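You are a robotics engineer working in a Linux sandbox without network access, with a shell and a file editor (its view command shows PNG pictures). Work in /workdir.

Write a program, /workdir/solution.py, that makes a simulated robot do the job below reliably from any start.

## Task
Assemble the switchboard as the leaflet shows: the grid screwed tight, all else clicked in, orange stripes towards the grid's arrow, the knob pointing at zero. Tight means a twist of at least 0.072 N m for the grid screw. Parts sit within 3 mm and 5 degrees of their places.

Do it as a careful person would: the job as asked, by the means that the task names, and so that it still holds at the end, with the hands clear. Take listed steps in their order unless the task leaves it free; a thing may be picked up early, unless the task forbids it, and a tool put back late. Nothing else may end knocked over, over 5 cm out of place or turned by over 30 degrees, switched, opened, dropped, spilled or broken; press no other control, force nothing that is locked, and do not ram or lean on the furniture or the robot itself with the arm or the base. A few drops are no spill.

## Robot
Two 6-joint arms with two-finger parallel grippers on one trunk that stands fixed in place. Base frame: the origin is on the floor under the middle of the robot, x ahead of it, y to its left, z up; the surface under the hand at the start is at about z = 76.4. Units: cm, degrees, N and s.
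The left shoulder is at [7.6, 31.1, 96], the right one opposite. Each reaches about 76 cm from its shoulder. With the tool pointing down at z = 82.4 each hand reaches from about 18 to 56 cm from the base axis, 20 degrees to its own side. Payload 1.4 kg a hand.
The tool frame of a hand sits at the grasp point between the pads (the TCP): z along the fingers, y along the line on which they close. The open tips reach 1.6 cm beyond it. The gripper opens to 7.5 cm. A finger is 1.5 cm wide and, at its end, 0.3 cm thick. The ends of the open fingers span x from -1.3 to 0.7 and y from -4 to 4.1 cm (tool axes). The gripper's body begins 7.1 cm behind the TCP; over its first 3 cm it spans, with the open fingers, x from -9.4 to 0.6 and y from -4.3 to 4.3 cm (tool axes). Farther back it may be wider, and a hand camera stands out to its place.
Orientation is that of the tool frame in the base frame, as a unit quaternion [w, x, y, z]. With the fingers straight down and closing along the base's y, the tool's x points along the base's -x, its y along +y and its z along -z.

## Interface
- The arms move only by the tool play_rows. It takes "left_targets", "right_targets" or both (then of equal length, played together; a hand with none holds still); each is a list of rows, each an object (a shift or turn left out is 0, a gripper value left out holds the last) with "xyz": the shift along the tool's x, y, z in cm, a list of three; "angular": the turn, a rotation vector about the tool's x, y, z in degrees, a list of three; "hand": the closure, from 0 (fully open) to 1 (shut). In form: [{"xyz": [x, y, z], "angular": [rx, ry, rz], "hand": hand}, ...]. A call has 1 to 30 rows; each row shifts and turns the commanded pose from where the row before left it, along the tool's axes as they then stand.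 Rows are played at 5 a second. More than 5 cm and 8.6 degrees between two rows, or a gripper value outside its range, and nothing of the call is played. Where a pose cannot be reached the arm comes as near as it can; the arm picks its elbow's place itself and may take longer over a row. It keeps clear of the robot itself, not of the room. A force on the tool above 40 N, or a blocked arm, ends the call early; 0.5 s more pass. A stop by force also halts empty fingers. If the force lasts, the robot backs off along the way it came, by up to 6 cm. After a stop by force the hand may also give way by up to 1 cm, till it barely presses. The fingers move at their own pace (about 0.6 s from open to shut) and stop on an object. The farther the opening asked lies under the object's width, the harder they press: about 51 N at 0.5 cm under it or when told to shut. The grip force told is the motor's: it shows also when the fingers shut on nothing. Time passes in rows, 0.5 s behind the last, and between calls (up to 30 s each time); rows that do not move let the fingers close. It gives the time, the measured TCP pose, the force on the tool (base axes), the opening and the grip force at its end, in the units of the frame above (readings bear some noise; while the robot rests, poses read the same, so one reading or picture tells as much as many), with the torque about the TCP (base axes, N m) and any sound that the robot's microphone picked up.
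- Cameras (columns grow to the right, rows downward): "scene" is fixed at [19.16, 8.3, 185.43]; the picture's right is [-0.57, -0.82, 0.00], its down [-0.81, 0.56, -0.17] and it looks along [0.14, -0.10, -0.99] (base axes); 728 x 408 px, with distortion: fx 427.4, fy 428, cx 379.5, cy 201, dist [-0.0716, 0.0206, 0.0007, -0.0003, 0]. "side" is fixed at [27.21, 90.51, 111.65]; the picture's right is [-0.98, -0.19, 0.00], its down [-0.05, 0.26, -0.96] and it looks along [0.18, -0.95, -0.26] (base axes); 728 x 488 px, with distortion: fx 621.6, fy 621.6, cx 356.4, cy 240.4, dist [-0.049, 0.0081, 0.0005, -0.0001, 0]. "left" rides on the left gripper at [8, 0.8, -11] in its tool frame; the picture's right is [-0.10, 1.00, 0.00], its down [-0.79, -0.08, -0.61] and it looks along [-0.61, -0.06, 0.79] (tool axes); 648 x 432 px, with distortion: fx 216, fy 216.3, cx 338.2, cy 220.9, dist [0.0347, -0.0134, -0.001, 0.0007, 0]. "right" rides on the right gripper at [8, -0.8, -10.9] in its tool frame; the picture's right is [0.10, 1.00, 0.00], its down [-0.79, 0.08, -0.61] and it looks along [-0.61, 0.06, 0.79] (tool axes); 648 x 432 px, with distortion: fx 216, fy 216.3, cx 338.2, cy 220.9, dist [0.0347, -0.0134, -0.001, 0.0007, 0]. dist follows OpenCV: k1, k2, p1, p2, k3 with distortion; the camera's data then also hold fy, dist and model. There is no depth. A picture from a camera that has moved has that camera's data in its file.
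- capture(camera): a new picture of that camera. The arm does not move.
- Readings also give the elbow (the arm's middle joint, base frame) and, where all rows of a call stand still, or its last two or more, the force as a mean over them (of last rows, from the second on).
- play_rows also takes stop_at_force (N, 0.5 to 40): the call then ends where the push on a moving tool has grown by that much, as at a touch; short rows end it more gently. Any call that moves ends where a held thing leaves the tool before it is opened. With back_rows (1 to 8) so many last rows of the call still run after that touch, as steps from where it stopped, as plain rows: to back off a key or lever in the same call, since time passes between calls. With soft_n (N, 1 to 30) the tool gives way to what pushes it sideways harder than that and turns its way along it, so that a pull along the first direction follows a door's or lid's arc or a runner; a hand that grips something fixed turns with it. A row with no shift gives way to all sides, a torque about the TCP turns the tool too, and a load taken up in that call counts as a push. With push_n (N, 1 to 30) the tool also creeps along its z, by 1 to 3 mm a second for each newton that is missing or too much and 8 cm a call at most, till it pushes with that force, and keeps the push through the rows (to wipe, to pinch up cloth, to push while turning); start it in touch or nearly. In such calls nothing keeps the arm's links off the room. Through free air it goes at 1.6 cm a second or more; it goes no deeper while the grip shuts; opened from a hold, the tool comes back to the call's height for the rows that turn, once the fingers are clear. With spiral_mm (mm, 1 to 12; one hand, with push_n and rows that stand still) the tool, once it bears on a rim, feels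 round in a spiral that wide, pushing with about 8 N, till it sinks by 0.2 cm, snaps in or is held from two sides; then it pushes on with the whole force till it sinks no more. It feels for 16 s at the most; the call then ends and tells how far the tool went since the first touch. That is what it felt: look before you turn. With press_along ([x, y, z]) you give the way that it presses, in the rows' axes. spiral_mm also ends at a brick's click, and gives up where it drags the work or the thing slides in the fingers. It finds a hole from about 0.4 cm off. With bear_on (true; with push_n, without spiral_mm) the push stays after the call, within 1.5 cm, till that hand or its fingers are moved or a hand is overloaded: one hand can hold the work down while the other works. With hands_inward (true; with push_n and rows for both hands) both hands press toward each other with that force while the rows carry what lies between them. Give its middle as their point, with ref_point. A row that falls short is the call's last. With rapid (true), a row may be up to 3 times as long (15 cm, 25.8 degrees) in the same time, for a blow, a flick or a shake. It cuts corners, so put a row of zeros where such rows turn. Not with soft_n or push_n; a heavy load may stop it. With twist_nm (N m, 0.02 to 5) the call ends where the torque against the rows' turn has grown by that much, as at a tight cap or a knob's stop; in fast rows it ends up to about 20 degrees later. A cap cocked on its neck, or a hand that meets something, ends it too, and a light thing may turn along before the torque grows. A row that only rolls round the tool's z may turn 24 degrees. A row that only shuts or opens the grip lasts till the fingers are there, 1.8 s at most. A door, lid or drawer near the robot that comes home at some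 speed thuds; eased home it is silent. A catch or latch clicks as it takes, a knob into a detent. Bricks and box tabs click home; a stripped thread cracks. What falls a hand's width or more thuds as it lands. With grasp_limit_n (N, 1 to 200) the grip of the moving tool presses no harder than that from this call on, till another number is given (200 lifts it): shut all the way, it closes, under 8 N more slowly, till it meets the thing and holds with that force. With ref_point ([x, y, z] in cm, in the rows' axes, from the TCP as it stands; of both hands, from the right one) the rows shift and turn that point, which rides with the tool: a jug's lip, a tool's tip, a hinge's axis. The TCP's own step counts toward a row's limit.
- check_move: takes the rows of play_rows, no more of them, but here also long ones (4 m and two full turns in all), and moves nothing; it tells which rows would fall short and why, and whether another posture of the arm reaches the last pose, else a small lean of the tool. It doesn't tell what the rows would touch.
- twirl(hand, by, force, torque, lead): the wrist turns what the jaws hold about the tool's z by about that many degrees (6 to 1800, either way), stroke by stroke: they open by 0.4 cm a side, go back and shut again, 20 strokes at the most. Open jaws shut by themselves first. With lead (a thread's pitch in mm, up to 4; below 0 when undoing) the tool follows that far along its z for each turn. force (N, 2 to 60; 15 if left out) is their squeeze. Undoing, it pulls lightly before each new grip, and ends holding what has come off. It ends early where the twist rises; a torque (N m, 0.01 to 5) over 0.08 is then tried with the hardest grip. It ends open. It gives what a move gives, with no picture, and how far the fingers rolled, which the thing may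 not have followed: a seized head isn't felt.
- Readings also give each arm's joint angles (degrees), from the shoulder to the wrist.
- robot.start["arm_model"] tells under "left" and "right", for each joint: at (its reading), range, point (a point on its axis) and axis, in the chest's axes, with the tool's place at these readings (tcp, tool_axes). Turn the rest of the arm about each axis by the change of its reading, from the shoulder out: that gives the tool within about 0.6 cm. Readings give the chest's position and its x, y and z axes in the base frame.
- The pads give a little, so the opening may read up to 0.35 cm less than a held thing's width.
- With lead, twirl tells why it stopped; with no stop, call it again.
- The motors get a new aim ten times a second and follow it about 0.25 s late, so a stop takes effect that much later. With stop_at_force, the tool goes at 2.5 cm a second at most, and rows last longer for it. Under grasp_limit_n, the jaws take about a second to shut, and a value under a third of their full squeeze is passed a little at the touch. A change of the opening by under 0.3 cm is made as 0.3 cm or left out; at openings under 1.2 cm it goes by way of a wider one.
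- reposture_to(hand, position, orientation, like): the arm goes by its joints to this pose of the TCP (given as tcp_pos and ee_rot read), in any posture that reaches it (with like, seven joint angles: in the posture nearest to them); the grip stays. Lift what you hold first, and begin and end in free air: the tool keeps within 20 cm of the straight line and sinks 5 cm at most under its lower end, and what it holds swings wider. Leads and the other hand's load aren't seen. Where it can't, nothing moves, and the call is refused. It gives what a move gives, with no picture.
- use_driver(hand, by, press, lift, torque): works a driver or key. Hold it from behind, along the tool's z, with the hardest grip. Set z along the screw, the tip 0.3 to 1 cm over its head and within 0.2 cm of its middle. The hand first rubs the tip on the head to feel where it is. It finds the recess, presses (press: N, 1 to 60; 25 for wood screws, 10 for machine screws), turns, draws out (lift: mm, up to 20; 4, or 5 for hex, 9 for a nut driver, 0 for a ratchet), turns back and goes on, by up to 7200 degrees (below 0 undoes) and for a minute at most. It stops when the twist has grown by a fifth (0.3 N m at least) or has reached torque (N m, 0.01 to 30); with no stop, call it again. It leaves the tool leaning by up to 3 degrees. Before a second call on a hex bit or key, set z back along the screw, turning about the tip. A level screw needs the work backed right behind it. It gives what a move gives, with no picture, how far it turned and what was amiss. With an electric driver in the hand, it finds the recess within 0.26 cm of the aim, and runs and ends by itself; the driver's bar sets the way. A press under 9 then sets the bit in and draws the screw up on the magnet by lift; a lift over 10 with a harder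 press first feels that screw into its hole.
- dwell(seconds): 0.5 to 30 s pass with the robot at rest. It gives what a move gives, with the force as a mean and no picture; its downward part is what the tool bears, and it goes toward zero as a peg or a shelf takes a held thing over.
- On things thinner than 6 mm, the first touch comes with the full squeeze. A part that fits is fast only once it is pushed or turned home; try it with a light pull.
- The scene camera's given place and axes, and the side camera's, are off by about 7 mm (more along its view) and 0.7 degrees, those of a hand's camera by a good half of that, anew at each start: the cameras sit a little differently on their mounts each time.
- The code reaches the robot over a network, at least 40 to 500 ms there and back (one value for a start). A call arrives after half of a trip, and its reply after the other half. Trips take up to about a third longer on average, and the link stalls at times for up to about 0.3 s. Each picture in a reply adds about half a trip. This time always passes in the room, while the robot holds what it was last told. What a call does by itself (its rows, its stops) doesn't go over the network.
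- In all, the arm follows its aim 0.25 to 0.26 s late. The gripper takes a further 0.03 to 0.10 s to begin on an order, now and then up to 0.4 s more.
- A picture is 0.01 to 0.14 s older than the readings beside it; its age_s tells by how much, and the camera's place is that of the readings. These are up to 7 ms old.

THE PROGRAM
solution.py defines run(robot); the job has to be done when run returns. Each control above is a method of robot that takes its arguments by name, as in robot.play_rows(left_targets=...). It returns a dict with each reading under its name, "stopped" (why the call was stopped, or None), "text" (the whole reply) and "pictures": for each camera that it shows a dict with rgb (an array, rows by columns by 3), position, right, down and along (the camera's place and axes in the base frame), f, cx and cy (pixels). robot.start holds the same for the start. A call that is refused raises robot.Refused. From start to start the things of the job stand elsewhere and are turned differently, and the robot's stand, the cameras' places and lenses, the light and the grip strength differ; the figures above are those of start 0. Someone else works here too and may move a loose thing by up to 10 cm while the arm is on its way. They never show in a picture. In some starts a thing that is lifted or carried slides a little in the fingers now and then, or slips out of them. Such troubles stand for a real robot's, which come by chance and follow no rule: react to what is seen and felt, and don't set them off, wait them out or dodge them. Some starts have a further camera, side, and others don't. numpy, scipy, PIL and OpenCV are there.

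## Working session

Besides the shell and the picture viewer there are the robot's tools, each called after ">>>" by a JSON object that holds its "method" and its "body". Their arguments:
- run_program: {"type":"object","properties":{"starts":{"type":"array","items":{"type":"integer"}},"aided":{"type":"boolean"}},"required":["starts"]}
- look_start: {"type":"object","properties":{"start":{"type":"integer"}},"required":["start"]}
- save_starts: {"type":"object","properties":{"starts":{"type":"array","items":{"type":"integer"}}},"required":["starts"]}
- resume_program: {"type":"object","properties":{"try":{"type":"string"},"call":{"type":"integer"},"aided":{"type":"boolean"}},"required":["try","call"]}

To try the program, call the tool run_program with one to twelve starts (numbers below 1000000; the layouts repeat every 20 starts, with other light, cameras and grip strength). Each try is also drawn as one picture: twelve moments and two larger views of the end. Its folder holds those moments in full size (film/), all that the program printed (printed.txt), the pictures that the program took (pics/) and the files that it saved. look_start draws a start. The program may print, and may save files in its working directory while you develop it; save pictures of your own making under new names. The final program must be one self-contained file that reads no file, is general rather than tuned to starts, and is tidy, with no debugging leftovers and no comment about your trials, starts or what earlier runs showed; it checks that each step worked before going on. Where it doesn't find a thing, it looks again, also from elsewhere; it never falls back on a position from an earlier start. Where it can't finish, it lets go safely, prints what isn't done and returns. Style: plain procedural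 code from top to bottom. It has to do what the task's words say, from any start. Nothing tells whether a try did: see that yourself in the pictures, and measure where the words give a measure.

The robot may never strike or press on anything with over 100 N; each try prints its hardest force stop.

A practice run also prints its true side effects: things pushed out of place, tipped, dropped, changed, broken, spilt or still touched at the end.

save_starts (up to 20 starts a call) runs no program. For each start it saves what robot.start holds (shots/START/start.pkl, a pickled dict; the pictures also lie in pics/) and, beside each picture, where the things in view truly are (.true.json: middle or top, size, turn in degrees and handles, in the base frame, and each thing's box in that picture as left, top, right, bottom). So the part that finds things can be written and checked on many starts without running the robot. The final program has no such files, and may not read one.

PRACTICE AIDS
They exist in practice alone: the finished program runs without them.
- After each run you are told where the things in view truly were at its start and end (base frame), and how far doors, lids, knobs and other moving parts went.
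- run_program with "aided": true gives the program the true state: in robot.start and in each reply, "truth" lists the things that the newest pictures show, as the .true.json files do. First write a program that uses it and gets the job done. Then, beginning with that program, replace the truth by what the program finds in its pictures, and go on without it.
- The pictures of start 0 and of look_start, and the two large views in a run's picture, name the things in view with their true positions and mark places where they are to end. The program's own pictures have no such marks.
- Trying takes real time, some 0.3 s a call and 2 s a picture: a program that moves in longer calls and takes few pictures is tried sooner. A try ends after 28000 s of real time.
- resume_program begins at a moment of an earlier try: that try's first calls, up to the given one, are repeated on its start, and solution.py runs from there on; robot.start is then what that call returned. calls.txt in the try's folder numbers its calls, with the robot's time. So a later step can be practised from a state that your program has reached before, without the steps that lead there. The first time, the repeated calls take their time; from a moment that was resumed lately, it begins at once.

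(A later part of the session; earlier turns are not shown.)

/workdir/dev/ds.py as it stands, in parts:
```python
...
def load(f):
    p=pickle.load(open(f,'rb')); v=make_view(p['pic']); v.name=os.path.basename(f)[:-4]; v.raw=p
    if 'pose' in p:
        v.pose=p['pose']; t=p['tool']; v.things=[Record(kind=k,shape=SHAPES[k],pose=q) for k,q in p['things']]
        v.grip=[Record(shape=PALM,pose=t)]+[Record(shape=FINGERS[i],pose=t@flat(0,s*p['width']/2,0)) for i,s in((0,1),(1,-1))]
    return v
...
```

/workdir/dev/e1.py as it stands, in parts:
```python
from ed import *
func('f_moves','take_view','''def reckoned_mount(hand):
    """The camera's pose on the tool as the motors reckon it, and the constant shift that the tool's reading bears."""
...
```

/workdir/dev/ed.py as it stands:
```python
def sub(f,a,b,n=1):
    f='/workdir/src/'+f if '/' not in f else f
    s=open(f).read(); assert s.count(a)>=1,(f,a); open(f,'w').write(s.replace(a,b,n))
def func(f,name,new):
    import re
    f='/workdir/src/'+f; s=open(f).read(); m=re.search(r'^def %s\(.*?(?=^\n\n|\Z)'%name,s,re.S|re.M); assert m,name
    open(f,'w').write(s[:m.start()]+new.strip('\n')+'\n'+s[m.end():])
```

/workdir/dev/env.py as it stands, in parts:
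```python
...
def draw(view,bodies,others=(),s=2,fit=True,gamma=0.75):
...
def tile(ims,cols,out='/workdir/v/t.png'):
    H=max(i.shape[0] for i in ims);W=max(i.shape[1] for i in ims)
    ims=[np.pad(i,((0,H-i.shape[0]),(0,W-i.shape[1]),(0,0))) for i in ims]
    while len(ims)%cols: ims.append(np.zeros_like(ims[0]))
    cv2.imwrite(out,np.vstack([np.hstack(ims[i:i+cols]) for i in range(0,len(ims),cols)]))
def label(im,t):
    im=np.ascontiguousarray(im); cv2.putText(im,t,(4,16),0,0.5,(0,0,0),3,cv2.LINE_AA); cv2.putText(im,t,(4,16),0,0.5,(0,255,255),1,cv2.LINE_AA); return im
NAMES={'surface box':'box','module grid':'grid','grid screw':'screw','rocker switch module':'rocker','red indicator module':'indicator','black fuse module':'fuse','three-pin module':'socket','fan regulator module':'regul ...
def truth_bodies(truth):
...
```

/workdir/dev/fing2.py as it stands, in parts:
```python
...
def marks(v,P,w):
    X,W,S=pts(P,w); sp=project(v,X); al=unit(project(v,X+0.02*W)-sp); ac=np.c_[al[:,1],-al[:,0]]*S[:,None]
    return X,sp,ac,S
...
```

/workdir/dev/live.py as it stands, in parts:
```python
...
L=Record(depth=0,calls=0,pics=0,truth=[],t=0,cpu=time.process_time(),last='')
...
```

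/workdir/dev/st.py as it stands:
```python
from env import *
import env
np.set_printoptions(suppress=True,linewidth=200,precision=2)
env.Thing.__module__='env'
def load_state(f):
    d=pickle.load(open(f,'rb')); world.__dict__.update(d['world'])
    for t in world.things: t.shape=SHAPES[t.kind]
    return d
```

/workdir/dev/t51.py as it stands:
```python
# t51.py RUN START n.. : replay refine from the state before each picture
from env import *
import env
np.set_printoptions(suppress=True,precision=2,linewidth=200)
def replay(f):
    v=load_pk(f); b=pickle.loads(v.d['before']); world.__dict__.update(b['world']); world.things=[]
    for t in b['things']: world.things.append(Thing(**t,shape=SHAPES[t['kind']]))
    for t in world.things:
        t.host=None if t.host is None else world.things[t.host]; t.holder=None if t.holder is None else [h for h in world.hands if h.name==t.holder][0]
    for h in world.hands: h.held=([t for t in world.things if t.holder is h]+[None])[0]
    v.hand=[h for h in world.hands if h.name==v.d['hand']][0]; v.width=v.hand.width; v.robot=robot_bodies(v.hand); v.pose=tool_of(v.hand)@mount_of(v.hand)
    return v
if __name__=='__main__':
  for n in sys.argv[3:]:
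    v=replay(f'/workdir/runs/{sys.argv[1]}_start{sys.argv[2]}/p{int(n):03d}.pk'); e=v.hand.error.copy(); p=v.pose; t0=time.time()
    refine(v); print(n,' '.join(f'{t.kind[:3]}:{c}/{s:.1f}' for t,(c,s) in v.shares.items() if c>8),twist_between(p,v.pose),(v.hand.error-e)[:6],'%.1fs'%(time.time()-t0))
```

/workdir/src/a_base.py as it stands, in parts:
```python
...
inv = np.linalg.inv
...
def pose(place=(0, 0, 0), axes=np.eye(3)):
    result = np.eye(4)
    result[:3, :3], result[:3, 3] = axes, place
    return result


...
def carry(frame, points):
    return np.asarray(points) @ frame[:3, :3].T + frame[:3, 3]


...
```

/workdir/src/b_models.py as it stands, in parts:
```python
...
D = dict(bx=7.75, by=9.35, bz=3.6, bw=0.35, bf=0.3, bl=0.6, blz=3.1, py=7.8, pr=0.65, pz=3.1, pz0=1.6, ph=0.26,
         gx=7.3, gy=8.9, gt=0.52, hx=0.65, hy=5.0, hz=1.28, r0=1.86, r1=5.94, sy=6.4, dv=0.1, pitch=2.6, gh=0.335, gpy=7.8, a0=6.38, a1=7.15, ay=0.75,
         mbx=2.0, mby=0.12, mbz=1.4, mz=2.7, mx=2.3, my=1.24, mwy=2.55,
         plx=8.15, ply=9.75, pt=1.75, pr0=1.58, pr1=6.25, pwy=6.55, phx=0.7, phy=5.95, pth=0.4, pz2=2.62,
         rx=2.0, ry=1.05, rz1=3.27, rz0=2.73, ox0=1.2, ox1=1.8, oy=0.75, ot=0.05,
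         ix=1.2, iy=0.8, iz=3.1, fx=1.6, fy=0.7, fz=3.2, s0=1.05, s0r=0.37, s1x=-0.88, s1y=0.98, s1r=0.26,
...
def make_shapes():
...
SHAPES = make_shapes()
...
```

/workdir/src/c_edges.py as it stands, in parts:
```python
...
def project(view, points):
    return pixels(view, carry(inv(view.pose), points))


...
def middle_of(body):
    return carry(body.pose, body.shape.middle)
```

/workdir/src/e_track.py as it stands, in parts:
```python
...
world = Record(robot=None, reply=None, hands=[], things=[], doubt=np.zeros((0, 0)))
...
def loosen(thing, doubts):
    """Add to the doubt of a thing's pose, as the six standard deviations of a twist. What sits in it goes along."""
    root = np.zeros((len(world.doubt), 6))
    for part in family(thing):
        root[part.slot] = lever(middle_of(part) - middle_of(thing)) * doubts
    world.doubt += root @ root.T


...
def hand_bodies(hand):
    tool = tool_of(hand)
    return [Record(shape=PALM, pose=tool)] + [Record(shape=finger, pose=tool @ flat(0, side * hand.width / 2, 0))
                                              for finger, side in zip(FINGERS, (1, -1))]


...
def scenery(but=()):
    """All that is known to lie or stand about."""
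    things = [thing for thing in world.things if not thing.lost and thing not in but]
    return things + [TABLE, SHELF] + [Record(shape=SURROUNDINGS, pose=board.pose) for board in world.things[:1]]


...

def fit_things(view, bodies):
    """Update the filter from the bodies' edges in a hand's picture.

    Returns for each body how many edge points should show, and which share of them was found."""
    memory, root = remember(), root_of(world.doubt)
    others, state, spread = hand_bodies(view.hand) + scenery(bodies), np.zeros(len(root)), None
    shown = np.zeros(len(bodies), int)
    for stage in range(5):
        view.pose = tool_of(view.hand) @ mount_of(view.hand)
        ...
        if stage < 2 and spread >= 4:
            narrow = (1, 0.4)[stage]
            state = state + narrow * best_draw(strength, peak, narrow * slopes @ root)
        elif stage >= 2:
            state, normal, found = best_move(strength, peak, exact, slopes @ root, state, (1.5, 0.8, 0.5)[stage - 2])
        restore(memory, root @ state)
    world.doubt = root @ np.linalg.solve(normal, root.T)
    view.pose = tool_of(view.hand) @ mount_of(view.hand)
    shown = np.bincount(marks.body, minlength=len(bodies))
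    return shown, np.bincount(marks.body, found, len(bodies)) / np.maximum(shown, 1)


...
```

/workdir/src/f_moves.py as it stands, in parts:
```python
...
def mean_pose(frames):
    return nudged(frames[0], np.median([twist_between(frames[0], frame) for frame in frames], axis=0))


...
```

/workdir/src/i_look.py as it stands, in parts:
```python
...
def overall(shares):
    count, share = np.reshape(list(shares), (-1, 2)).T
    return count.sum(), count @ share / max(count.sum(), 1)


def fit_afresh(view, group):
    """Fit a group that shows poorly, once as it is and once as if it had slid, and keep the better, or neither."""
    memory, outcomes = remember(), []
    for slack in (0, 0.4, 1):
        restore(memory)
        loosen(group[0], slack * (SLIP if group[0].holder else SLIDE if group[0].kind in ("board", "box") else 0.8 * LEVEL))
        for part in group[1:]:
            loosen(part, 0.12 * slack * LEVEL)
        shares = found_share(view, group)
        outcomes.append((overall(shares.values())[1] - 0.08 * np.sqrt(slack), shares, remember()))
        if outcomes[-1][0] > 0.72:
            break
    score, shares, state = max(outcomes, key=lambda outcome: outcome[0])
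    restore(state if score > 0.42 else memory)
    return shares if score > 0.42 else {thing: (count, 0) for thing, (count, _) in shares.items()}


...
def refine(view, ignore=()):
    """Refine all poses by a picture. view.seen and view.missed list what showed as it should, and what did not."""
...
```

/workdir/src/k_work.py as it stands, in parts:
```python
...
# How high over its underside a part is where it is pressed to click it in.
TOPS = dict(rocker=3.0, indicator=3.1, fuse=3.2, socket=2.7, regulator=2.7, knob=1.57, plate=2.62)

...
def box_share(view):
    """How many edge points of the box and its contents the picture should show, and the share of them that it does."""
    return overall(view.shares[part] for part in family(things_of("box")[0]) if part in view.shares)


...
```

```bash
cd /workdir/dev; sed -i "s/'f_moves'/'f_moves.py'/" e1.py; python e1.py; grep -n "mounts" ../src/*.py; grep -n "inv\b" ../src/a_base.py | head -3
python - <<'E'
from ed import *
sub('/workdir/dev/live.py',"        for t in world.things: t.shape=SHAPES[t.kind]\n","""        for t in world.things: t.shape=SHAPES[t.kind]
        if not hasattr(world.hands[0],'sightings'):
            for h in world.hands: h.sightings=[]
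            for f in sorted(glob.glob(os.path.dirname(state)+'/p*.pk'))[:L.pics]:
                p=pickle.load(open(f,'rb')); k=int(p['hand']=='right'); h=pickle.loads(p['before'])['world']['hands'][k]; world.hands[k].sightings.append((h.read,h.read@h.mounts[-1]))
            for h in world.hands:
                m,h.bias=reckoned_mount(h); h.error[17:20]*=0; h.last_read=None
                h.mount=m@inv(mean_pose(h.mounts))@h.mount if 0 else h.mount
""")
E
cat > t59.py <<'E'
from st import *
for s in (9,15):
  H=[Record(sightings=[]),Record(sightings=[])]
  for n,f in enumerate(sorted(glob.glob(f'/workdir/runs/036_start{s}/p*.pk'))[:60]):
    p=pickle.load(open(f,'rb')); k=int(p['hand']=='right'); h=pickle.loads(p['before'])['world']['hands'][k]; H[k].sightings.append((h.read,h.read@h.mounts[-1]))
    if k and len(H[k].sightings) in(1,3,6,10,20,30): m,b=reckoned_mount(H[k]); print(s,len(H[k].sightings),m[:3,3],b)
E
python t59.py
```

```text
12:inv = np.linalg.inv
9 1 [  8.07  -0.69 -10.73] [-0.  0.  0.]
9 3 [  8.11  -0.76 -10.82] [0.05 0.08 0.09]
9 6 [  8.12  -0.81 -10.81] [0.08 0.12 0.07]
9 10 [  8.14  -0.8  -10.86] [0.06 0.11 0.12]
9 20 [  8.13  -0.79 -10.84] [0.06 0.11 0.1 ]
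15 1 [  7.89  -0.73 -10.9 ] [0. 0. 0.]
15 3 [  7.97  -0.79 -10.92] [ 0.08 -0.    0.07]
15 6 [  8.01  -0.78 -10.91] [ 0.1  -0.04  0.06]
15 10 [  8.01  -0.77 -10.93] [ 0.1  -0.03  0.08]
15 20 [  8.01  -0.79 -10.94] [ 0.12 -0.02  0.1 ]
15 30 [  8.01  -0.79 -10.94] [ 0.12 -0.03  0.1 ]
```

```bash
cd /workdir/dev; python - <<'E'
from ed import *
sub('e_track.py','''    shown = np.bincount(marks.body, minlength=len(bodies))
    return shown, np.bincount(marks.body, found, len(bodies)) / np.maximum(shown, 1)
''','''    return fair_shares(marks, found, len(bodies))
''')
sub('e_track.py','''def fit_things(view, bodies):''','''def fair_shares(marks, found, count):
    """Each body's count of edge points and the share found. A body that has slid along one of its axes still shows
    the edges that run that way, so the worst of the axes weighs more."""
    at = 3 * marks.body + np.abs(marks.way).argmax(1)
    shown, hits = (np.bincount(at, weights, 3 * count).reshape(count, 3) for weights in (None, found))
    plain = hits.sum(1) / np.maximum(shown.sum(1), 1)
    return shown.sum(1), (plain + ((hits + 8 * plain[:, None]) / (shown + 8)).min(1)) / 2


def fit_things(view, bodies):''')
sub('i_look.py','for slack in (0, 0.4, 1):','for slack in (0, 0.4, 1, 2.2)[:3 + (group[0].kind == "box")]:')
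E
cat > t60.py <<'E'
# replay refine over many pictures; report box/held errors against the truth, old vs new
from t51 import *
import multiprocessing as mp
def rel(things,truth,kind,pose_):
    B=[b for b in truth_bodies(truth) if b.kind=='box']; T=[x for x in truth if NAMES.get(x['name'])==kind]
    if not B or not T: return None
    m=carry(pose_,SHAPES[kind].middle); M=things[1]@inv(B[0].pose); return min((carry(M,x['centre'])-m for x in T),key=norm)
def job(f):
    v=replay(f); b=pickle.loads(v.d['before']); held=v.hand.held
    if len(world.things)<3 or world.things[1].lost: return None
    before=[t.pose for t in world.things]
    refine(v,[world.things[i] for i in b['ignore']]); r=dict(f=f[18:].replace('_start','').replace('.pk',''))
    r['box']=box_share(v); old=[(c,s) for k,h,c,s in v.d['shares'] if k in('box','grid')]; r['oldbox']=overall(old)
    r['dbox']=norm(world.things[1].pose[:2,3]-v.d['things'][1][1][:2,3])
    if held is not None and held.kind!='screw' and held in v.shares:
        i=world.things.index(held); r['kind']=held.kind; r['share']=v.shares[held]; r['oldshare']=[s for k,h,c,s in v.d['shares'] if h][0]
        r['e']=[rel(P,v.d['truth'],held.kind,P[i]) for P in (before,[t[1] for t in v.d['things']],[t.pose for t in world.things])]
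    return r
if __name__=='__main__':
    F=[]
    for f in sorted(glob.glob('/workdir/runs/036_start*/p*.pk')):
        d=pickle.load(open(f,'rb'))
        if any(h for k,h,c,s in d['shares']) or int(f[-6:-3])%5==0: F.append(f)
    t0=time.time(); R=[r for r in mp.Pool(2).map(job,F,8) if r]; pickle.dump(R,open('/workdir/v/t60.pk','wb')); print(len(R),time.time()-t0)
E
python t60.py; cat > t61.py <<'E'
from st import *
R=pickle.load(open('/workdir/v/t60.pk','rb')); B=[r for r in R if r['box'][0]>=30]
print('box old',np.percentile([r['oldbox'][1] for r in B],[2,5,10,25,50]),'new',np.percentile([r['box'][1] for r in B],[2,5,10,25,50]))
print('moved/low:',' '.join(f"{r['f']}:{r['dbox']:.1f}/{r['oldbox'][1]:.1f}>{r['box'][1]:.1f}" for r in B if r['dbox']>.3 or r['box'][1]<.5)[:1500])
for k in ('grid','rocker','fuse','indicator','socket','regulator','knob','plate'):
    H=[r for r in R if r.get('kind')==k]; print(k,len(H),np.percentile([r['oldshare'] for r in H],[5,25,50]),np.percentile([r['share'][1] for r in H],[5,25,50]),' '.join(f"{r['f']}:{norm(r['e'][0]):.1f}>{norm(r['e'][1]):.1f}/{norm(r['e'][2]):.1f}" for r in H if r['e'][0] is not None and (abs(norm(r['e'][0])-norm(r['e'][1]))>.25 or abs(norm(r['e'][0])-norm(r['e'][2]))>.25))[:600])
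E
python t61.py
```

```text
900 382.32221007347107
box old [0.   0.13 0.55 0.71 0.8 ] new [0.   0.1  0.57 0.71 0.78]
moved/low: start0/p065:0.0/0.0>0.0 start0/p160:0.3/0.7>0.8 start1/p140:2.6/0.4>0.8 start1/p205:0.6/0.9>0.8 start1/p270:0.0/0.0>0.0 start1/p275:0.0/0.0>0.0 start1/p280:0.0/0.0>0.0 start1/p295:0.0/0.0>0.0 start1/p300:0.0/0.0>0.0 start1/p305:0.0/0.0>0.0 start1/p310:0.0/0.0>0.0 start1/p315:0.0/0.0>0.0 start1/p320:0.0/0.0>0.0 start1/p330:0.0/0.0>0.0 start1/p335:0.0/0.0>0.0 start15/p060:0.3/0.5>0.7 start15/p157:0.0/0.4>0.3 start15/p216:0.7/0.6>0.0 start15/p217:0.0/0.7>0.0 start15/p218:0.0/0.7>0.0 start15/p219:0.0/0.8>0.4 start15/p220:0.0/0.7>0.0 start15/p221:0.7/0.7>0.5 start15/p222:0.8/0.8>0.5 start15/p223:0.7/0.8>0.5 start15/p224:0.0/0.7>0.0 start15/p225:0.7/0.7>0.6 start15/p230:0.0/0.7>0.5 start15/p231:0.0/0.5>0.5 start19/p035:0.0/0.0>0.0 start19/p040:0.0/0.2>0.1 start19/p060:0.6/0.6>0.8 start19/p090:0.0/0.6>0.5 start19/p190:0.0/0.0>0.0 start19/p194:0.9/0.5>0.0 start19/p195:0.0/0.4>0.0 start19/p196:0.0/0.4>0.0 start19/p203:0.0/0.5>0.4 start19/p204:0.0/0.5>0.0 start19/p205:0.0/0.6>0.4 start19/p210:0.0/0.0>0.0 start19/p215:0.0/0.6>0.0 start19/p225:0.0/0.0>0.0 start19/p239:0.0/0.0>0.0 start19/p246:0.9/0.7>0.6 start19/p259:0.6/0.6>0.0 start19/p265:0.1/0.5>0.4 start19/p295:0.0/0.5>0.5 start19/p298:0.0/0.0>0.0 start19/p309:0.0/0.0>0.0 start19/p310:0.0/0.0>0.0 start19/p311:0.0/0.0>0.0 start19/p312:0.0/0.0>0.0 start19/p313:0.0/0.0>0.0 start19/p314:0.0/0.0>0.0 start4/p130:0.0/0.0>0.0 start4/p135:0.0/0.0>0.0 start4/p140:5.2/0.0>0.8 start4/p150:0.0/0.4>0.0 start4/p153:0.0/0.1>0.1 start4/p154:5.1/0.0>
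grid 30 [0.78 0.84 0.87] [0.7  0.79 0.82] 
rocker 150 [0.59 0.7  0.74] [0.53 0.65 0.71] start15/p121:0.5>0.4/0.1 start15/p122:0.3>0.1/0.1 start19/p202:0.4>0.8/0.8
fuse 59 [0.54 0.61 0.69] [0.44 0.55 0.68] start0/p147:0.6>0.5/0.1 start0/p153:0.2>0.5/0.5 start1/p129:0.1>0.8/0.8 start15/p158:0.3>0.0/0.0 start19/p216:0.7>1.0/1.0 start4/p126:0.0>0.8/0.8 start9/p167:0.1>0.7/0.7 start9/p168:0.7>0.8/0.1 start9/p175:0.1>0.5/0.5
indicator 80 [0.52 0.68 0.75] [0.48 0.63 0.73] start0/p160:1.0>0.6/0.3 start19/p233:0.2>0.8/1.3 start19/p246:0.1>0.7/0.3 start4/p154:4.9>5.0/0.3 start4/p160:5.3>1.3/1.3 start8/p229:0.1>0.1/0.4
socket 49 [0.69 0.81 0.91] [0.65 0.77 0.89] start19/p259:0.1>0.6/0.1 start4/p210:0.9>0.3/0.1
regulator 130 [0.7  0.82 0.88] [0.66 0.78 0.85] start0/p184:0.6>0.1/0.1 start1/p205:0.7>0.1/0.1 start1/p206:0.7>0.1/0.1 start1/p207:0.7>0.1/0.1 start1/p208:0.9>0.1/0.1 start1/p216:0.8>0.1/0.1 start1/p217:1.4>0.1/0.1 start1/p218:1.1>0.1/0.1 start1/p219:1.2>0.1/0.1 start1/p234:1.1>0.1/0.1 start1/p235:0.7>0.1/0.1 start1/p236:1.2>0.1/0.1 start1/p237:0.6>0.1/0.1 start15/p216:1.4>1.8/1.4 start15/p221:1.9>1.8/2.5 start15/p222:1.7>1.7/2.5 start15/p223:1.7>1.8/2.5 start15/p225:1.9>1.9/2.6 start15/p250:0.9>0.1/0.1 start4/p225:1.5>0.1/0.1 start4/p226:0.5>0.1/0.1 start4/p227:0.5>0.1/0.1 start4/p228:0.9>0.1/0.1 start4/p229:0.5>0.0/0.0 start4/p230:0.4>0.
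knob 51 [0.81 0.88 0.9 ] [0.75 0.84 0.88] 
plate 77 [0.64 0.69 0.74] [0.6  0.66 0.71] start1/p263:1.5>0.1/0.1 start15/p372:0.4>0.1/0.1 start4/p270:0.5>0.1/0.1 start9/p253:1.4>0.2/0.2
```

```bash
cd /workdir/dev; python - <<'E'
from ed import *
sub('i_look.py','for slack in (0, 0.4, 1, 2.2)[:3 + (group[0].kind == "box")]:','for slack in (0, 0.4, 1):')
E
cat > t62.py <<'E'
# before / after overlays of the held part: t62.py RUN start/pic ...
from t51 import *
ims=[]
for a in sys.argv[2:]:
    s,n=a.split('/'); v=replay(f'/workdir/runs/{sys.argv[1]}_start{s}/p{int(n):03d}.pk'); h=v.hand.held; c=project(v,middle_of(h)).astype(int); S=3.2; r=52
    cut=lambda im: im[int(S*(c[1]-r*.8)):int(S*(c[1]+r*.8)),int(S*(c[0]-r)):int(S*(c[0]+r))]
    ims.append(label(cut(draw(v,[],[],S,gamma=.55)),a)); ims.append(cut(draw(v,[h],hand_bodies(v.hand)+scenery([h]),S,gamma=.55)))
    refine(v); ims.append(label(cut(draw(v,[h],hand_bodies(v.hand)+scenery([h]),S,gamma=.55)),'%d %.2f'%v.shares[h]))
tile(ims,3)
E
python t62.py 036 4/126 1/129 9/167; grep -n "fuse\|def module" ../src/b_models.py | cut -c1-220; sed -n '/^PAINTS/,/^COLOURS/p' ../src/*.py | cut -c1-200
```

```text
54:def module_shape(half_y, paint, *details):
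69:        fuse=module_shape(D['my'], "black", slab(D['fx'], D['fy'], z, D['fz'], "black")),
PAINTS = dict(cloth=(167, 152, 155, 0.016, 0.2, 0.6), wood=(132, 108, 78, 0.04, 0.3, 0.6),
              white=(190, 190, 188, 0.018, 0.55, 0.3), grey=(146, 149, 152, 0.018, 0.17, 0.25),
              black=(60, 61, 63, 0.025, 0.25, 0.45), slate=(84, 85, 88, 0.025, 0.2, 0.4),
              orange=(195, 105, 65, 0.18, 0.3, 0.4),
              red=(155, 55, 52, 0.35, 0.4, 0.5), gold=(178, 155, 104, 0.025, 0.2, 0.25),
              brass=(120, 88, 25, 0.2, 0.4, 0.5), yellow=(175, 140, 50, 0.15, 0.3, 0.4),
              steel=(105, 104, 103, 0.03, 0.45, 0.5), hole=(50, 50, 50, 0.035, 0.4, 0.8),
              paper=(150, 150, 143, 0.03, 0.3, 0.6), leaf=(150, 142, 118, 0.05, 0.2, 0.4),
              other=(100, 100, 100, 9, 9, 9))
PAINT = {name: index for index, name in enumerate(PAINTS)}
COLOURS, LEEWAYS = np.log(np.array(list(PAINTS.values()))[:, :3] + 6), np.array(list(PAINTS.values()))[:, 3:]Traceback (most recent call last):
  File "/workdir/dev/t62.py", line 7, in <module>
    ims.append(label(cut(draw(v,[],[],S,gamma=.55)),a)); ims.append(cut(draw(v,[h],hand_bodies(v.hand)+scenery([h]),S,gamma=.55)))
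                         ~~~~^^^^^^^^^^^^^^^^^^^^^
  File "/workdir/dev/env.py", line 9, in draw
    m=edge_points(view,list(bodies),list(others),2.5)
  File "/workdir/src/c_edges.py", line 79, in edge_points
    local, _, across = place_marks(view, bodies, marks)
                       ~~~~~~~~~~~^^^^^^^^^^^^^^^^^^^^^
  File "/workdir/src/c_edges.py", line 99, in place_marks
    frames = (inv(view.pose) @ np.array([body.pose for body in bodies]))[marks.body]
              ~~~~~~~~~~~~~~~^~~~~~~~~~~~~~~~~~~~~~~~~~~~~~~~~~~~~~~~~~
ValueError: matmul: Input operand 1 has a mismatch in its core dimension 0, with gufunc signature (n?,k),(k,m?)->(n?,m?) (size 0 is different from 4)
```

View /workdir/v/t.png

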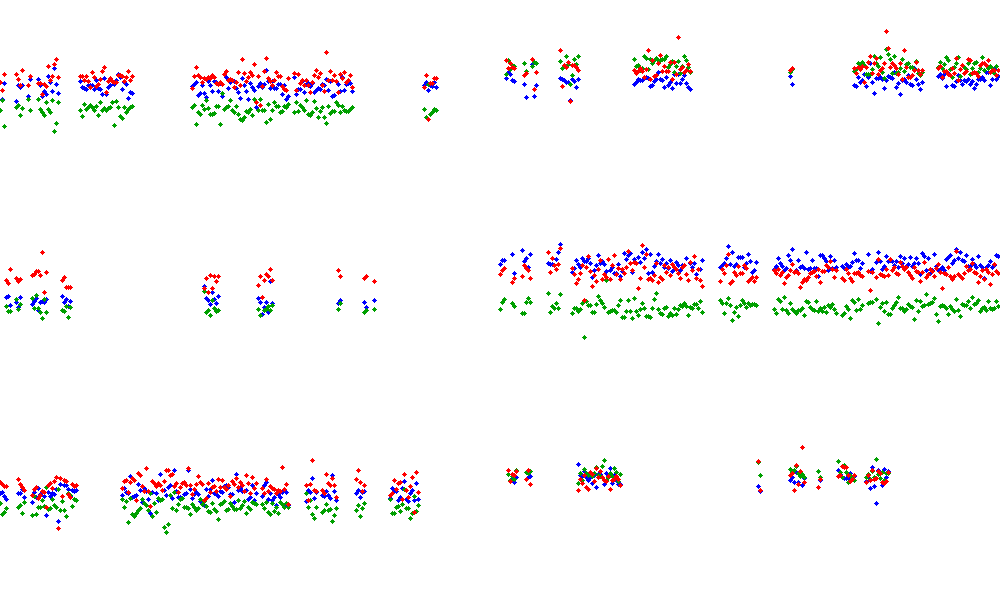

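```bash
cd /workdir/dev; sed -i 's/cut(draw(v,\[\],\[\],S,gamma=.55))/cut(cv2.resize((255*(np.clip(v.rgb[...,::-1],0,255)\/255)**.55).astype("u1"),None,fx=S,fy=S,interpolation=cv2.INTER_CUBIC))/' t62.py; python t62.py 036 4/126 1/129 9/167 && sed -n '54,62p' ../src/b_models.py; python -c "
from env import *; print({k:D[k] for k in ('my','fx','fy','fz')})"
```

```text
def module_shape(half_y, paint, *details):
    return solid(slab(D['mbx'], half_y - D['mby'], 0, D['mbz'], "slate"), slab(D['mx'], half_y, D['mbz'], D['mz'], paint), *details)


def make_shapes():
    z = D['mz']
    top = lambda x: D['rz0'] + (D['rz1'] - D['rz0']) * (x + D['rx']) / (2 * D['rx'])
    return dict(
        table=solid(block(-60, 150, -150, 150, -5, 0, "cloth")),
{'my': 1.24, 'fx': 1.6, 'fy': 0.7, 'fz': 3.2}
```

View /workdir/v/t.png

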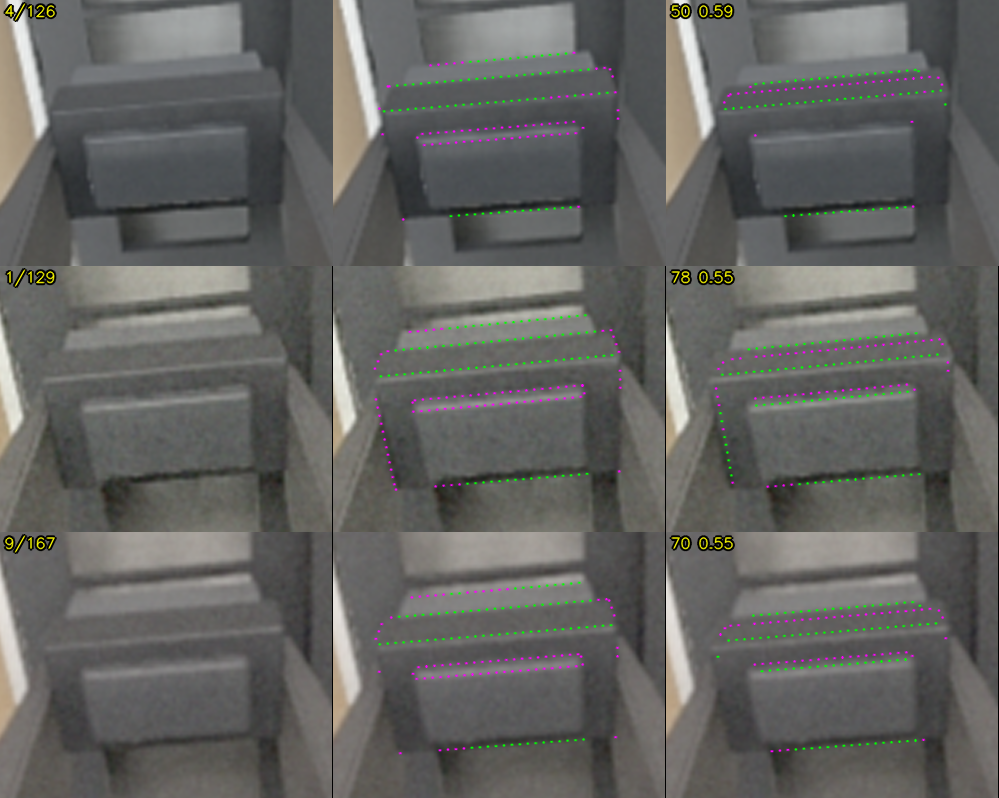

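```bash
cd /workdir/dev; python - <<'E'
from ed import *
sub('b_models.py','''z, D['fz'], "black"))''','''z, D['fz'], "slate"))''')
sub('i_look.py','- 0.08 * np.sqrt(slack)','- 0.13 * np.sqrt(slack)')
sub('i_look.py','if outcomes[-1][0] > 0.72:','if outcomes[-1][0] > 0.66:')
sub('/workdir/dev/t60.py',"if any(h for k,h,c,s in d['shares']) or int(f[-6:-3])%5==0: F.append(f)","if any(h and k in sys.argv[1:] for k,h,c,s in d['shares']): F.append(f)")
sub('/workdir/dev/t61.py',"    H=[r for r in R if r.get('kind')==k]; print","    H=[r for r in R if r.get('kind')==k]; H and print")
sub('/workdir/dev/t61.py',"print('moved","0 and print('moved")
E
python t60.py fuse indicator; python t61.py; python t62.py 036 4/126 1/129 9/167
```

```text
139 52.59511995315552
box old [0.07 0.52 0.59 0.71 0.77] new [0.   0.11 0.54 0.68 0.75]
fuse 59 [0.54 0.61 0.69] [0.46 0.55 0.62] start0/p153:0.2>0.5/0.1 start1/p129:0.1>0.8/0.0 start15/p158:0.3>0.0/0.1 start19/p216:0.7>1.0/1.0 start4/p126:0.0>0.8/0.1 start8/p187:0.1>0.0/0.9 start9/p167:0.1>0.7/0.1 start9/p175:0.1>0.5/0.5 start9/p176:0.5>0.4/0.1
indicator 80 [0.52 0.68 0.75] [0.46 0.63 0.72] start0/p160:1.0>0.6/0.4 start19/p233:0.2>0.8/0.2 start19/p246:0.1>0.7/0.3 start4/p160:5.3>1.3/5.3
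```

```bash
cd /workdir/dev; python t62.py 036 4/126 8/187 9/175
```

```text
(no output)
```

View /workdir/v/t.png

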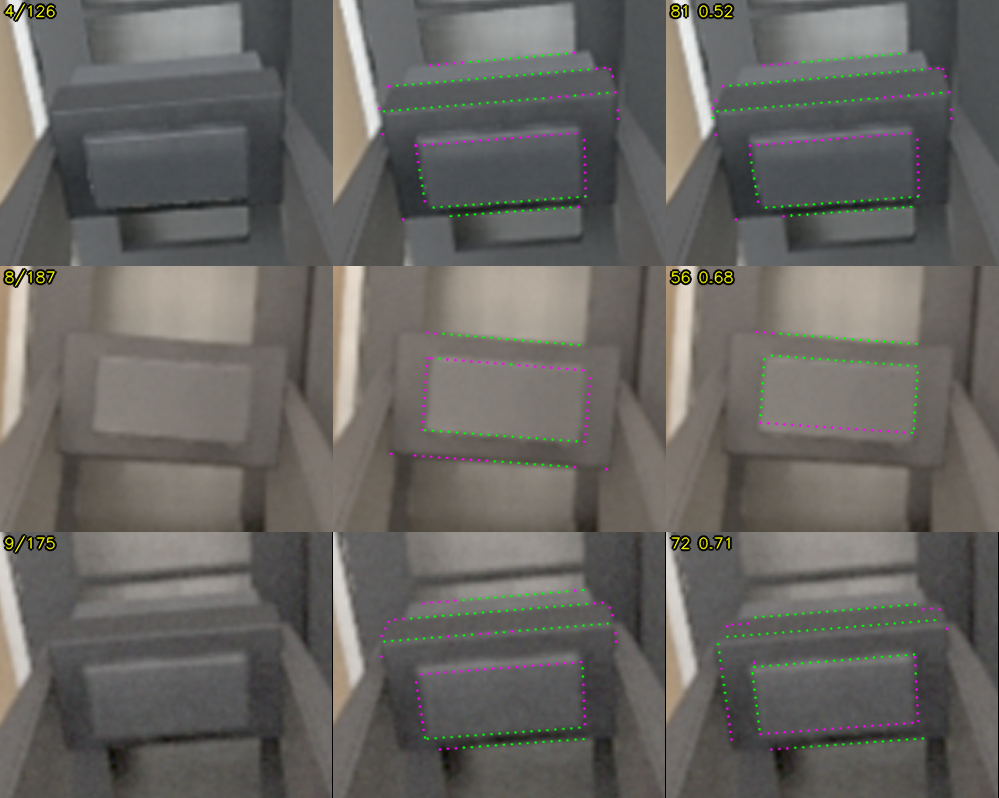

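```bash
cd /workdir/dev; sed -n '/^D = /,/^$/p' ../src/b_models.py | cut -c1-400; sed -n '58,86p' ../src/b_models.py | cut -c1-210; cat > t63.py <<'E'
# tune D on held pictures: t63.py kinds(comma) params...
from t51 import *
import env, multiprocessing as mp
R=pickle.load(open('/workdir/v/t60all.pk','rb')); kinds=sys.argv[1].split(',')
F=[r['f'] for r in R if r.get('kind') in kinds and r['e'][0] is not None and norm(r['e'][0])<.17]
F=['/workdir/runs/036_'+f.split('_')[-1]+'.pk' for f in F[::max(1,len(F)//24)]]
def score(ch):
    D.update(ch); SHAPES.update(make_shapes()); tot=[]
    for f in F:
        v=replay(f); h=v.hand.held; loosen(h,.08*SLIP); c,s=fit_things(v,[h]); tot.append(s[0])
    return np.mean(tot)
if __name__=='__main__':
  P=mp.Pool(2); cur={k:D[k] for k in sys.argv[2:]}; best=score(cur); print(len(F),cur,round(best,3))
  for step in (.08,.05,.03):
    for k in cur:
        C=[cur|{k:round(cur[k]+d,3)} for d in(step,-step)]; S=P.map(score,C)
        if max(S)>best+.002: best=max(S); cur=C[int(np.argmax(S))]
    print(cur,round(best,3))
E
python - <<'E'
from ed import *
sub('/workdir/dev/t60.py',"r=dict(f=f[18:].replace('_start','').replace('.pk',''))","r=dict(f=f[18:].replace('.pk',''))")
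s=open('t60.py').read().replace("    refine(v,[world.things[i] for i in b['ignore']]); r=","    v.shares={}\n    r=").replace("held in v.shares","True").replace("r['share']=v.shares[held]; ","").replace("v/t60.pk","v/t60all.pk").replace("h and k in sys.argv[1:]","h")
open('t60b.py','w').write(s)
E
python t60b.py; python t63.py fuse fx fy fz mz mbz mbx mby
```

```text
D = dict(bx=7.75, by=9.35, bz=3.6, bw=0.35, bf=0.3, bl=0.6, blz=3.1, py=7.8, pr=0.65, pz=3.1, pz0=1.6, ph=0.26,
         gx=7.3, gy=8.9, gt=0.52, hx=0.65, hy=5.0, hz=1.28, r0=1.86, r1=5.94, sy=6.4, dv=0.1, pitch=2.6, gh=0.335, gpy=7.8, a0=6.38, a1=7.15, ay=0.75,
         mbx=2.0, mby=0.12, mbz=1.4, mz=2.7, mx=2.3, my=1.24, mwy=2.55,
         plx=8.15, ply=9.75, pt=1.75, pr0=1.58, pr1=6.25, pwy=6.55, phx=0.7, phy=5.95, pth=0.4, pz2=2.62,
         rx=2.0, ry=1.05, rz1=3.27, rz0=2.73, ox0=1.2, ox1=1.8, oy=0.75, ot=0.05,
         ix=1.2, iy=0.8, iz=3.1, fx=1.6, fy=0.7, fz=3.2, s0=1.05, s0r=0.37, s1x=-0.88, s1y=0.98, s1r=0.26,
         shr=0.3, shz=3.6, sx0=1.68, sx1=2.15, sy0=0.7, sy1=2.22, kr=1.35, kz=1.4, k0=0.2, k1=1.16, kw=0.11,
         cr=0.4, cz=1.2, cs=0.17, ct=1.6, st0=12.3, st1=14.75, sty0=-11.0, sty1=-3.0, stz=0.55, bdx=17, bdy=38)

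def make_shapes():
    z = D['mz']
    top = lambda x: D['rz0'] + (D['rz1'] - D['rz0']) * (x + D['rx']) / (2 * D['rx'])
    return dict(
        table=solid(block(-60, 150, -150, 150, -5, 0, "cloth")),
        board=solid(slab(D['bdx'], D['bdy'], -0.9, 0, "wood"), block(D['st0'], D['st1'], D['sty0'], D['sty1'], 0, D['stz'], "wood"),
                    *[block(2, 14, y - 0.4, y + 0.4, 0, 0.8, "wood") for y in (16.5, 32.5)]),
        box=box_shape(), grid=grid_shape(), plate=plate_shape(),
        rocker=module_shape(D['my'], "white", piece([(x, y, h) for y in (-D['ry'], D['ry']) for x in (-D['rx'], D['rx']) for h in (z - 0.2, top(x))], "white"),
                            piece([(x, y, top(x) + d) for y in (-D['oy'], D['oy']) for x in (D['ox0'], D['ox1']) for d in (0, D['ot'])], "orange")),
        indicator=module_shape(D['my'], "white", slab(D['ix'], D['iy'], z, D['iz'], "red")),
        fuse=module_shape(D['my'], "black", slab(D['fx'], D['fy'], z, D['fz'], "slate")),
        socket=module_shape(D['mwy'], "white", disc(D['s0'], 0, D['s0r'], z, z + 0.01, "hole"), *[disc(D['s1x'], s * D['s1y'], D['s1r'], z, z + 0.01, "hole") for s in (-1, 1)]),
        regulator=module_shape(D['mwy'], "grey", disc(0, 0, D['shr'], z, D['shz'], "grey"), *[block(D['sx0'], D['sx1'], s * D['sy0'], s * D['sy1'], z, z + 0.03, "orange") for s in (-1, 1)]),
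        knob=solid(piece([(x, y, h) for radius, h in ((1.35, 0), (1.35, 1.36), (1.19, 1.57)) for x, y in circle(0, 0, radius, 24)], "black"),
                   block(0.2, 1.16, -0.11, 0.11, 1.57, 1.58, "white")),
        driver=solid(*[piece([(x, y, 1.55 + z) for y, radius in ends for x, z in circle(0, 0, radius, 10)], paint)
                       for paint, *ends in (("yellow", (10.1, 1.2), (8.4, 1.6)), ("black", (8.4, 1.6), (4.8, 1.6), (2.3, 1.2)),
                                            ("yellow", (2.3, 1.2), (0.1, 1.1)), ("steel", (0.1, 0.26), (-8.8, 0.26)),
                                            ("black", (-8.8, 0.26), (-10.0, 0.26)))]),
        screw=solid(disc(0, 0, D['cr'], D['cz'], D['ct'], "steel"), disc(0, 0, D['cs'], 0, D['cz'], "steel")),
    )


SHAPES = make_shapes()
STRIP_HOLES = np.array([(13.5, -4.8, 0), (13.5, -9.2, 0)])

# From the board: the leaflet that leans behind it, the floor before the table, and the clutter to either side.
SURROUNDINGS = solid(piece([(x, y, z) for x, z in ((19.45, -0.9), (32, 26), (45, -0.9)) for y in (-21.2, 21.2)], "paper"),
626 2.8063197135925293
30 {'fx': 1.6, 'fy': 0.7, 'fz': 3.2, 'mz': 2.7, 'mbz': 1.4, 'mbx': 2.0, 'mby': 0.12} 0.508
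{'fx': 1.52, 'fy': 0.78, 'fz': 3.12, 'mz': 2.7, 'mbz': 1.4, 'mbx': 2.08, 'mby': 0.12} 0.745
{'fx': 1.52, 'fy': 0.78, 'fz': 3.12, 'mz': 2.7, 'mbz': 1.4, 'mbx': 2.08, 'mby': 0.12} 0.745
{'fx': 1.52, 'fy': 0.75, 'fz': 3.09, 'mz': 2.7, 'mbz': 1.4, 'mbx': 2.08, 'mby': 0.12} 0.759
```

```bash
cd /workdir/dev; python - <<'E'
from ed import *
sub('b_models.py','fx=1.6, fy=0.7, fz=3.2','fx=1.52, fy=0.76, fz=3.12')
sub('k_work.py','fuse=3.2,','fuse=3.13,')
E
python t63.py rocker rx ry rz0 rz1 ox0 ox1 oy mbx mbz mby my| tail -1; python t63.py indicator ix iy iz mbx mbz mz my| tail -n 4 | sed -n '1p;4p';  python t63.py socket,regulator mwy mbx mby mbz mz mx | sed -n '1p;4p'; python t63.py plate plx ply pt pr0 pr1 pwy phx phy pth pz2 | sed -n '1p;4p'
```

```text
{'rx': 2.0, 'ry': 1.13, 'rz0': 2.65, 'rz1': 3.27, 'ox0': 1.2, 'ox1': 1.8, 'oy': 0.75, 'mbx': 2.05, 'mbz': 1.48, 'mby': 0.12, 'my': 1.24} 0.707
26 {'ix': 1.2, 'iy': 0.8, 'iz': 3.1, 'mbx': 2.0, 'mbz': 1.4, 'mz': 2.7, 'my': 1.24} 0.674
{'ix': 1.2, 'iy': 0.75, 'iz': 3.05, 'mbx': 2.03, 'mbz': 1.4, 'mz': 2.67, 'my': 1.29} 0.82
28 {'mwy': 2.55, 'mbx': 2.0, 'mby': 0.12, 'mbz': 1.4, 'mz': 2.7, 'mx': 2.3} 0.859
{'mwy': 2.55, 'mbx': 2.05, 'mby': 0.07, 'mbz': 1.43, 'mz': 2.7, 'mx': 2.3} 0.891
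28 {'plx': 8.15, 'ply': 9.75, 'pt': 1.75, 'pr0': 1.58, 'pr1': 6.25, 'pwy': 6.55, 'phx': 0.7, 'phy': 5.95, 'pth': 0.4, 'pz2': 2.62} 0.701
{'plx': 8.1, 'ply': 9.72, 'pt': 1.7, 'pr0': 1.48, 'pr1': 6.25, 'pwy': 6.6, 'phx': 0.7, 'phy': 5.95, 'pth': 0.45, 'pz2': 2.62} 0.781
```

```bash
cd /workdir; X="afresh\|\. p" L=14 W=130 ./sec 036 4 plate 1; echo; X="afresh\|\. p" L=12 W=130 ./sec 036 15 plate 1 | tail -8;  echo; X="afresh\|\. p" L=14 W=130 ./sec 036 1 plate 1 | tail -9; echo;  X="afresh\|\. p" L=14 W=130 ./sec 036 0 plate 1 | tail -7; ./fn plate_shape grid_shape
```

```text
c1125 FIT plate
c1129 inspect True plate[49.3, -18.1, 78.7] yaw 0 tilt 0 TRUE d[1.52 0.17 0.07] yaw 2 tilt 0
c1129 plan right HOME cost 2.1 tilt 12 hold 12 w1.4 open 3.0 pad [0.15 1.35] away [0. 0. 3.5]
c1141 take True w 1.5 g 55.4 slip [-0.19 0. -0.08 -0.11 -0.05 -0.01] TRUE d[1.39 0.24 -0.01] yaw 2 tilt 0
c1159 line_up True off [-0.15 -0.08 2.33 0.02 0.18 0.09] TRUE d[0.06 0.01 0.02] yaw -15 tilt 0
c1161 press 4 False F [0. 0. 0.] h 0.61
c1167 press 30 False F [-1. -2. 27.] z 84.69
c1176 press 4 False F [-1. -2. 15.] z 85.29
c1181 press 30 False F [-1. -3. 27.] z 84.64
c1190 press 4 False F [-1. -2. 15.] z 85.29
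c1195 press 30 False F [-1. -2. 27.] z 84.62
c1204 press 4 False F [-2. -2. 15.] z 85.28
c1205 click_in False TRUE d[-0.06 0.02 0.54] yaw -15 tilt 0
c1205 put_home False off [0. 0. 0. 0. 0. -0.] TRUE d[-0.06 0.02 0.54] yaw -15 tilt 0

c1337 set_down plate[49.1, -28.5, 78.6] yaw -3 tilt 0
c1341 inspect False plate[49.1, -28.5, 78.6] yaw -3 tilt 0 TRUE d[0.01 -0.16 0.13] yaw -3 tilt 0
c1341 seek plate
c1362 seek -> True
c1362 plate[49.1, -28.7, 78.7] yaw -3 tilt 0 TRUE d[0.06 -0. 0.01] yaw -3 tilt 0
c1366 inspect True plate[49.1, -28.7, 78.7] yaw -3 tilt 0 TRUE d[0.05 0.04 0.01] yaw -3 tilt 0
c1366 plan right HOME cost 1.1 tilt 18 hold 18 w1.4 open 3.0 pad [0.15 1.35] away [0. 0. 3.5]
c1377 take True w 1.52 g 55.7 slip [0.1 -0.03 0.08 0.17 -0.45 0.04] TRUE d[0.08 -0.06 -0.04] yaw -3 tilt 1

c1150 press 4 False F [1. 1. 1.] h 0.61
c1154 press 19 True F [-2. -3. 16.] z 83.68
c1155 press 4 False F [-2. -2. 8.] z 83.96
c1157 click_in False TRUE d[0.12 0.07 0.16] yaw -37 tilt 2
c1157 put_home False off [-0. 0. 0. -0. -0. 0.] TRUE d[0.12 0.07 0.16] yaw -37 tilt 2
c1166 inspect False plate[35.6, 19.4, 81.8] yaw -37 tilt 0 TRUE d[0.52 0.62 -0.05] yaw -36 tilt 10
c1166 seek plate
c1188 said: heard: thud, thud
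c1237 seek -> False

c1014 take True w 1.52 g 51.2 slip [-0.02 -0.08 -0.02 -0.47 -1.8 0.29] TRUE d[0.02 0.07 0.07] yaw 6 tilt 2
c1033 line_up True off [-0.05 0.06 2.07 0.03 0.09 -0.19] TRUE d[-0.02 -0. 0.01] yaw 6 tilt 1
c1035 press 4 False F [0. -1. 2.] h 0.24
c1044 press 30 True F [-1. -8. 27.] z 84.25
c1045 press 4 False F [-1. -2. 11.] z 84.89
c1046 click_in True TRUE d[0.02 0.06 0.18] yaw 6 tilt 0
c1046 put_home True off [0. 0. 0. 0. -0. 0.] TRUE d[0.02 0.06 0.18] yaw 6 tilt 0
def plate_shape():
    t, r0, r1, wy, X, Y = D['pt'], D['pr0'], D['pr1'], D['pwy'], D['plx'], D['ply']
    u = t - D['pth']
    pieces = [slab(r0, wy, u, t, "gold"), slab(D['phx'], D['phy'], t, D['pz2'], "gold")]
    for s in (-1, 1):
        pieces += [rounded_bar(-X, X, Y, s, 9.0, 0.7, 0, t, "gold"),
                   block(s * 7.8, s * X, -9, 9, 0, t, "gold"),
                   block(s * r1, s * 7.8, -wy, wy, u, t, "gold"), block(-7.8, 7.8, s * wy, s * 9, u, t, "gold")]
    return solid(*pieces)

def grid_shape():
    t, r0, r1, sy, py, h, X, Y = D['gt'], D['r0'], D['r1'], D['sy'], D['gpy'], D['gh'], D['gx'], D['gy']
    pieces = [slab(r0, sy, 0, t, "black"), slab(D['hx'], D['hy'], t, D['hz'], "black"),
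              prism([(D['a0'], D['ay']), (D['a0'], -D['ay']), (D['a1'], 0)], t, t + 0.02, "white")]
    for s in (-1, 1):
        pieces += [rounded_bar(-X, X, Y, s, py + h, 0.4, 0, t, "black"),
                   block(s * r1, s * X, -sy, sy, 0, t, "black"),
                   block(-X, X, s * sy, s * (py - h), 0, t, "black"),
                   block(h, X, s * (py - h), s * (py + h), 0, t, "black"),
                   block(-X, -h, s * (py - h), s * (py + h), 0, t, "black")]
    for row, y in ((1, -1.5), (1, -0.5), (1, 0.5), (1, 1.5), (-1, -0.5), (-1, 0.5)):
        pieces.append(block(row * r0, row * r1, y * D['pitch'] - D['dv'], y * D['pitch'] + D['dv'], 0, t, "black"))
    return solid(*pieces)
```

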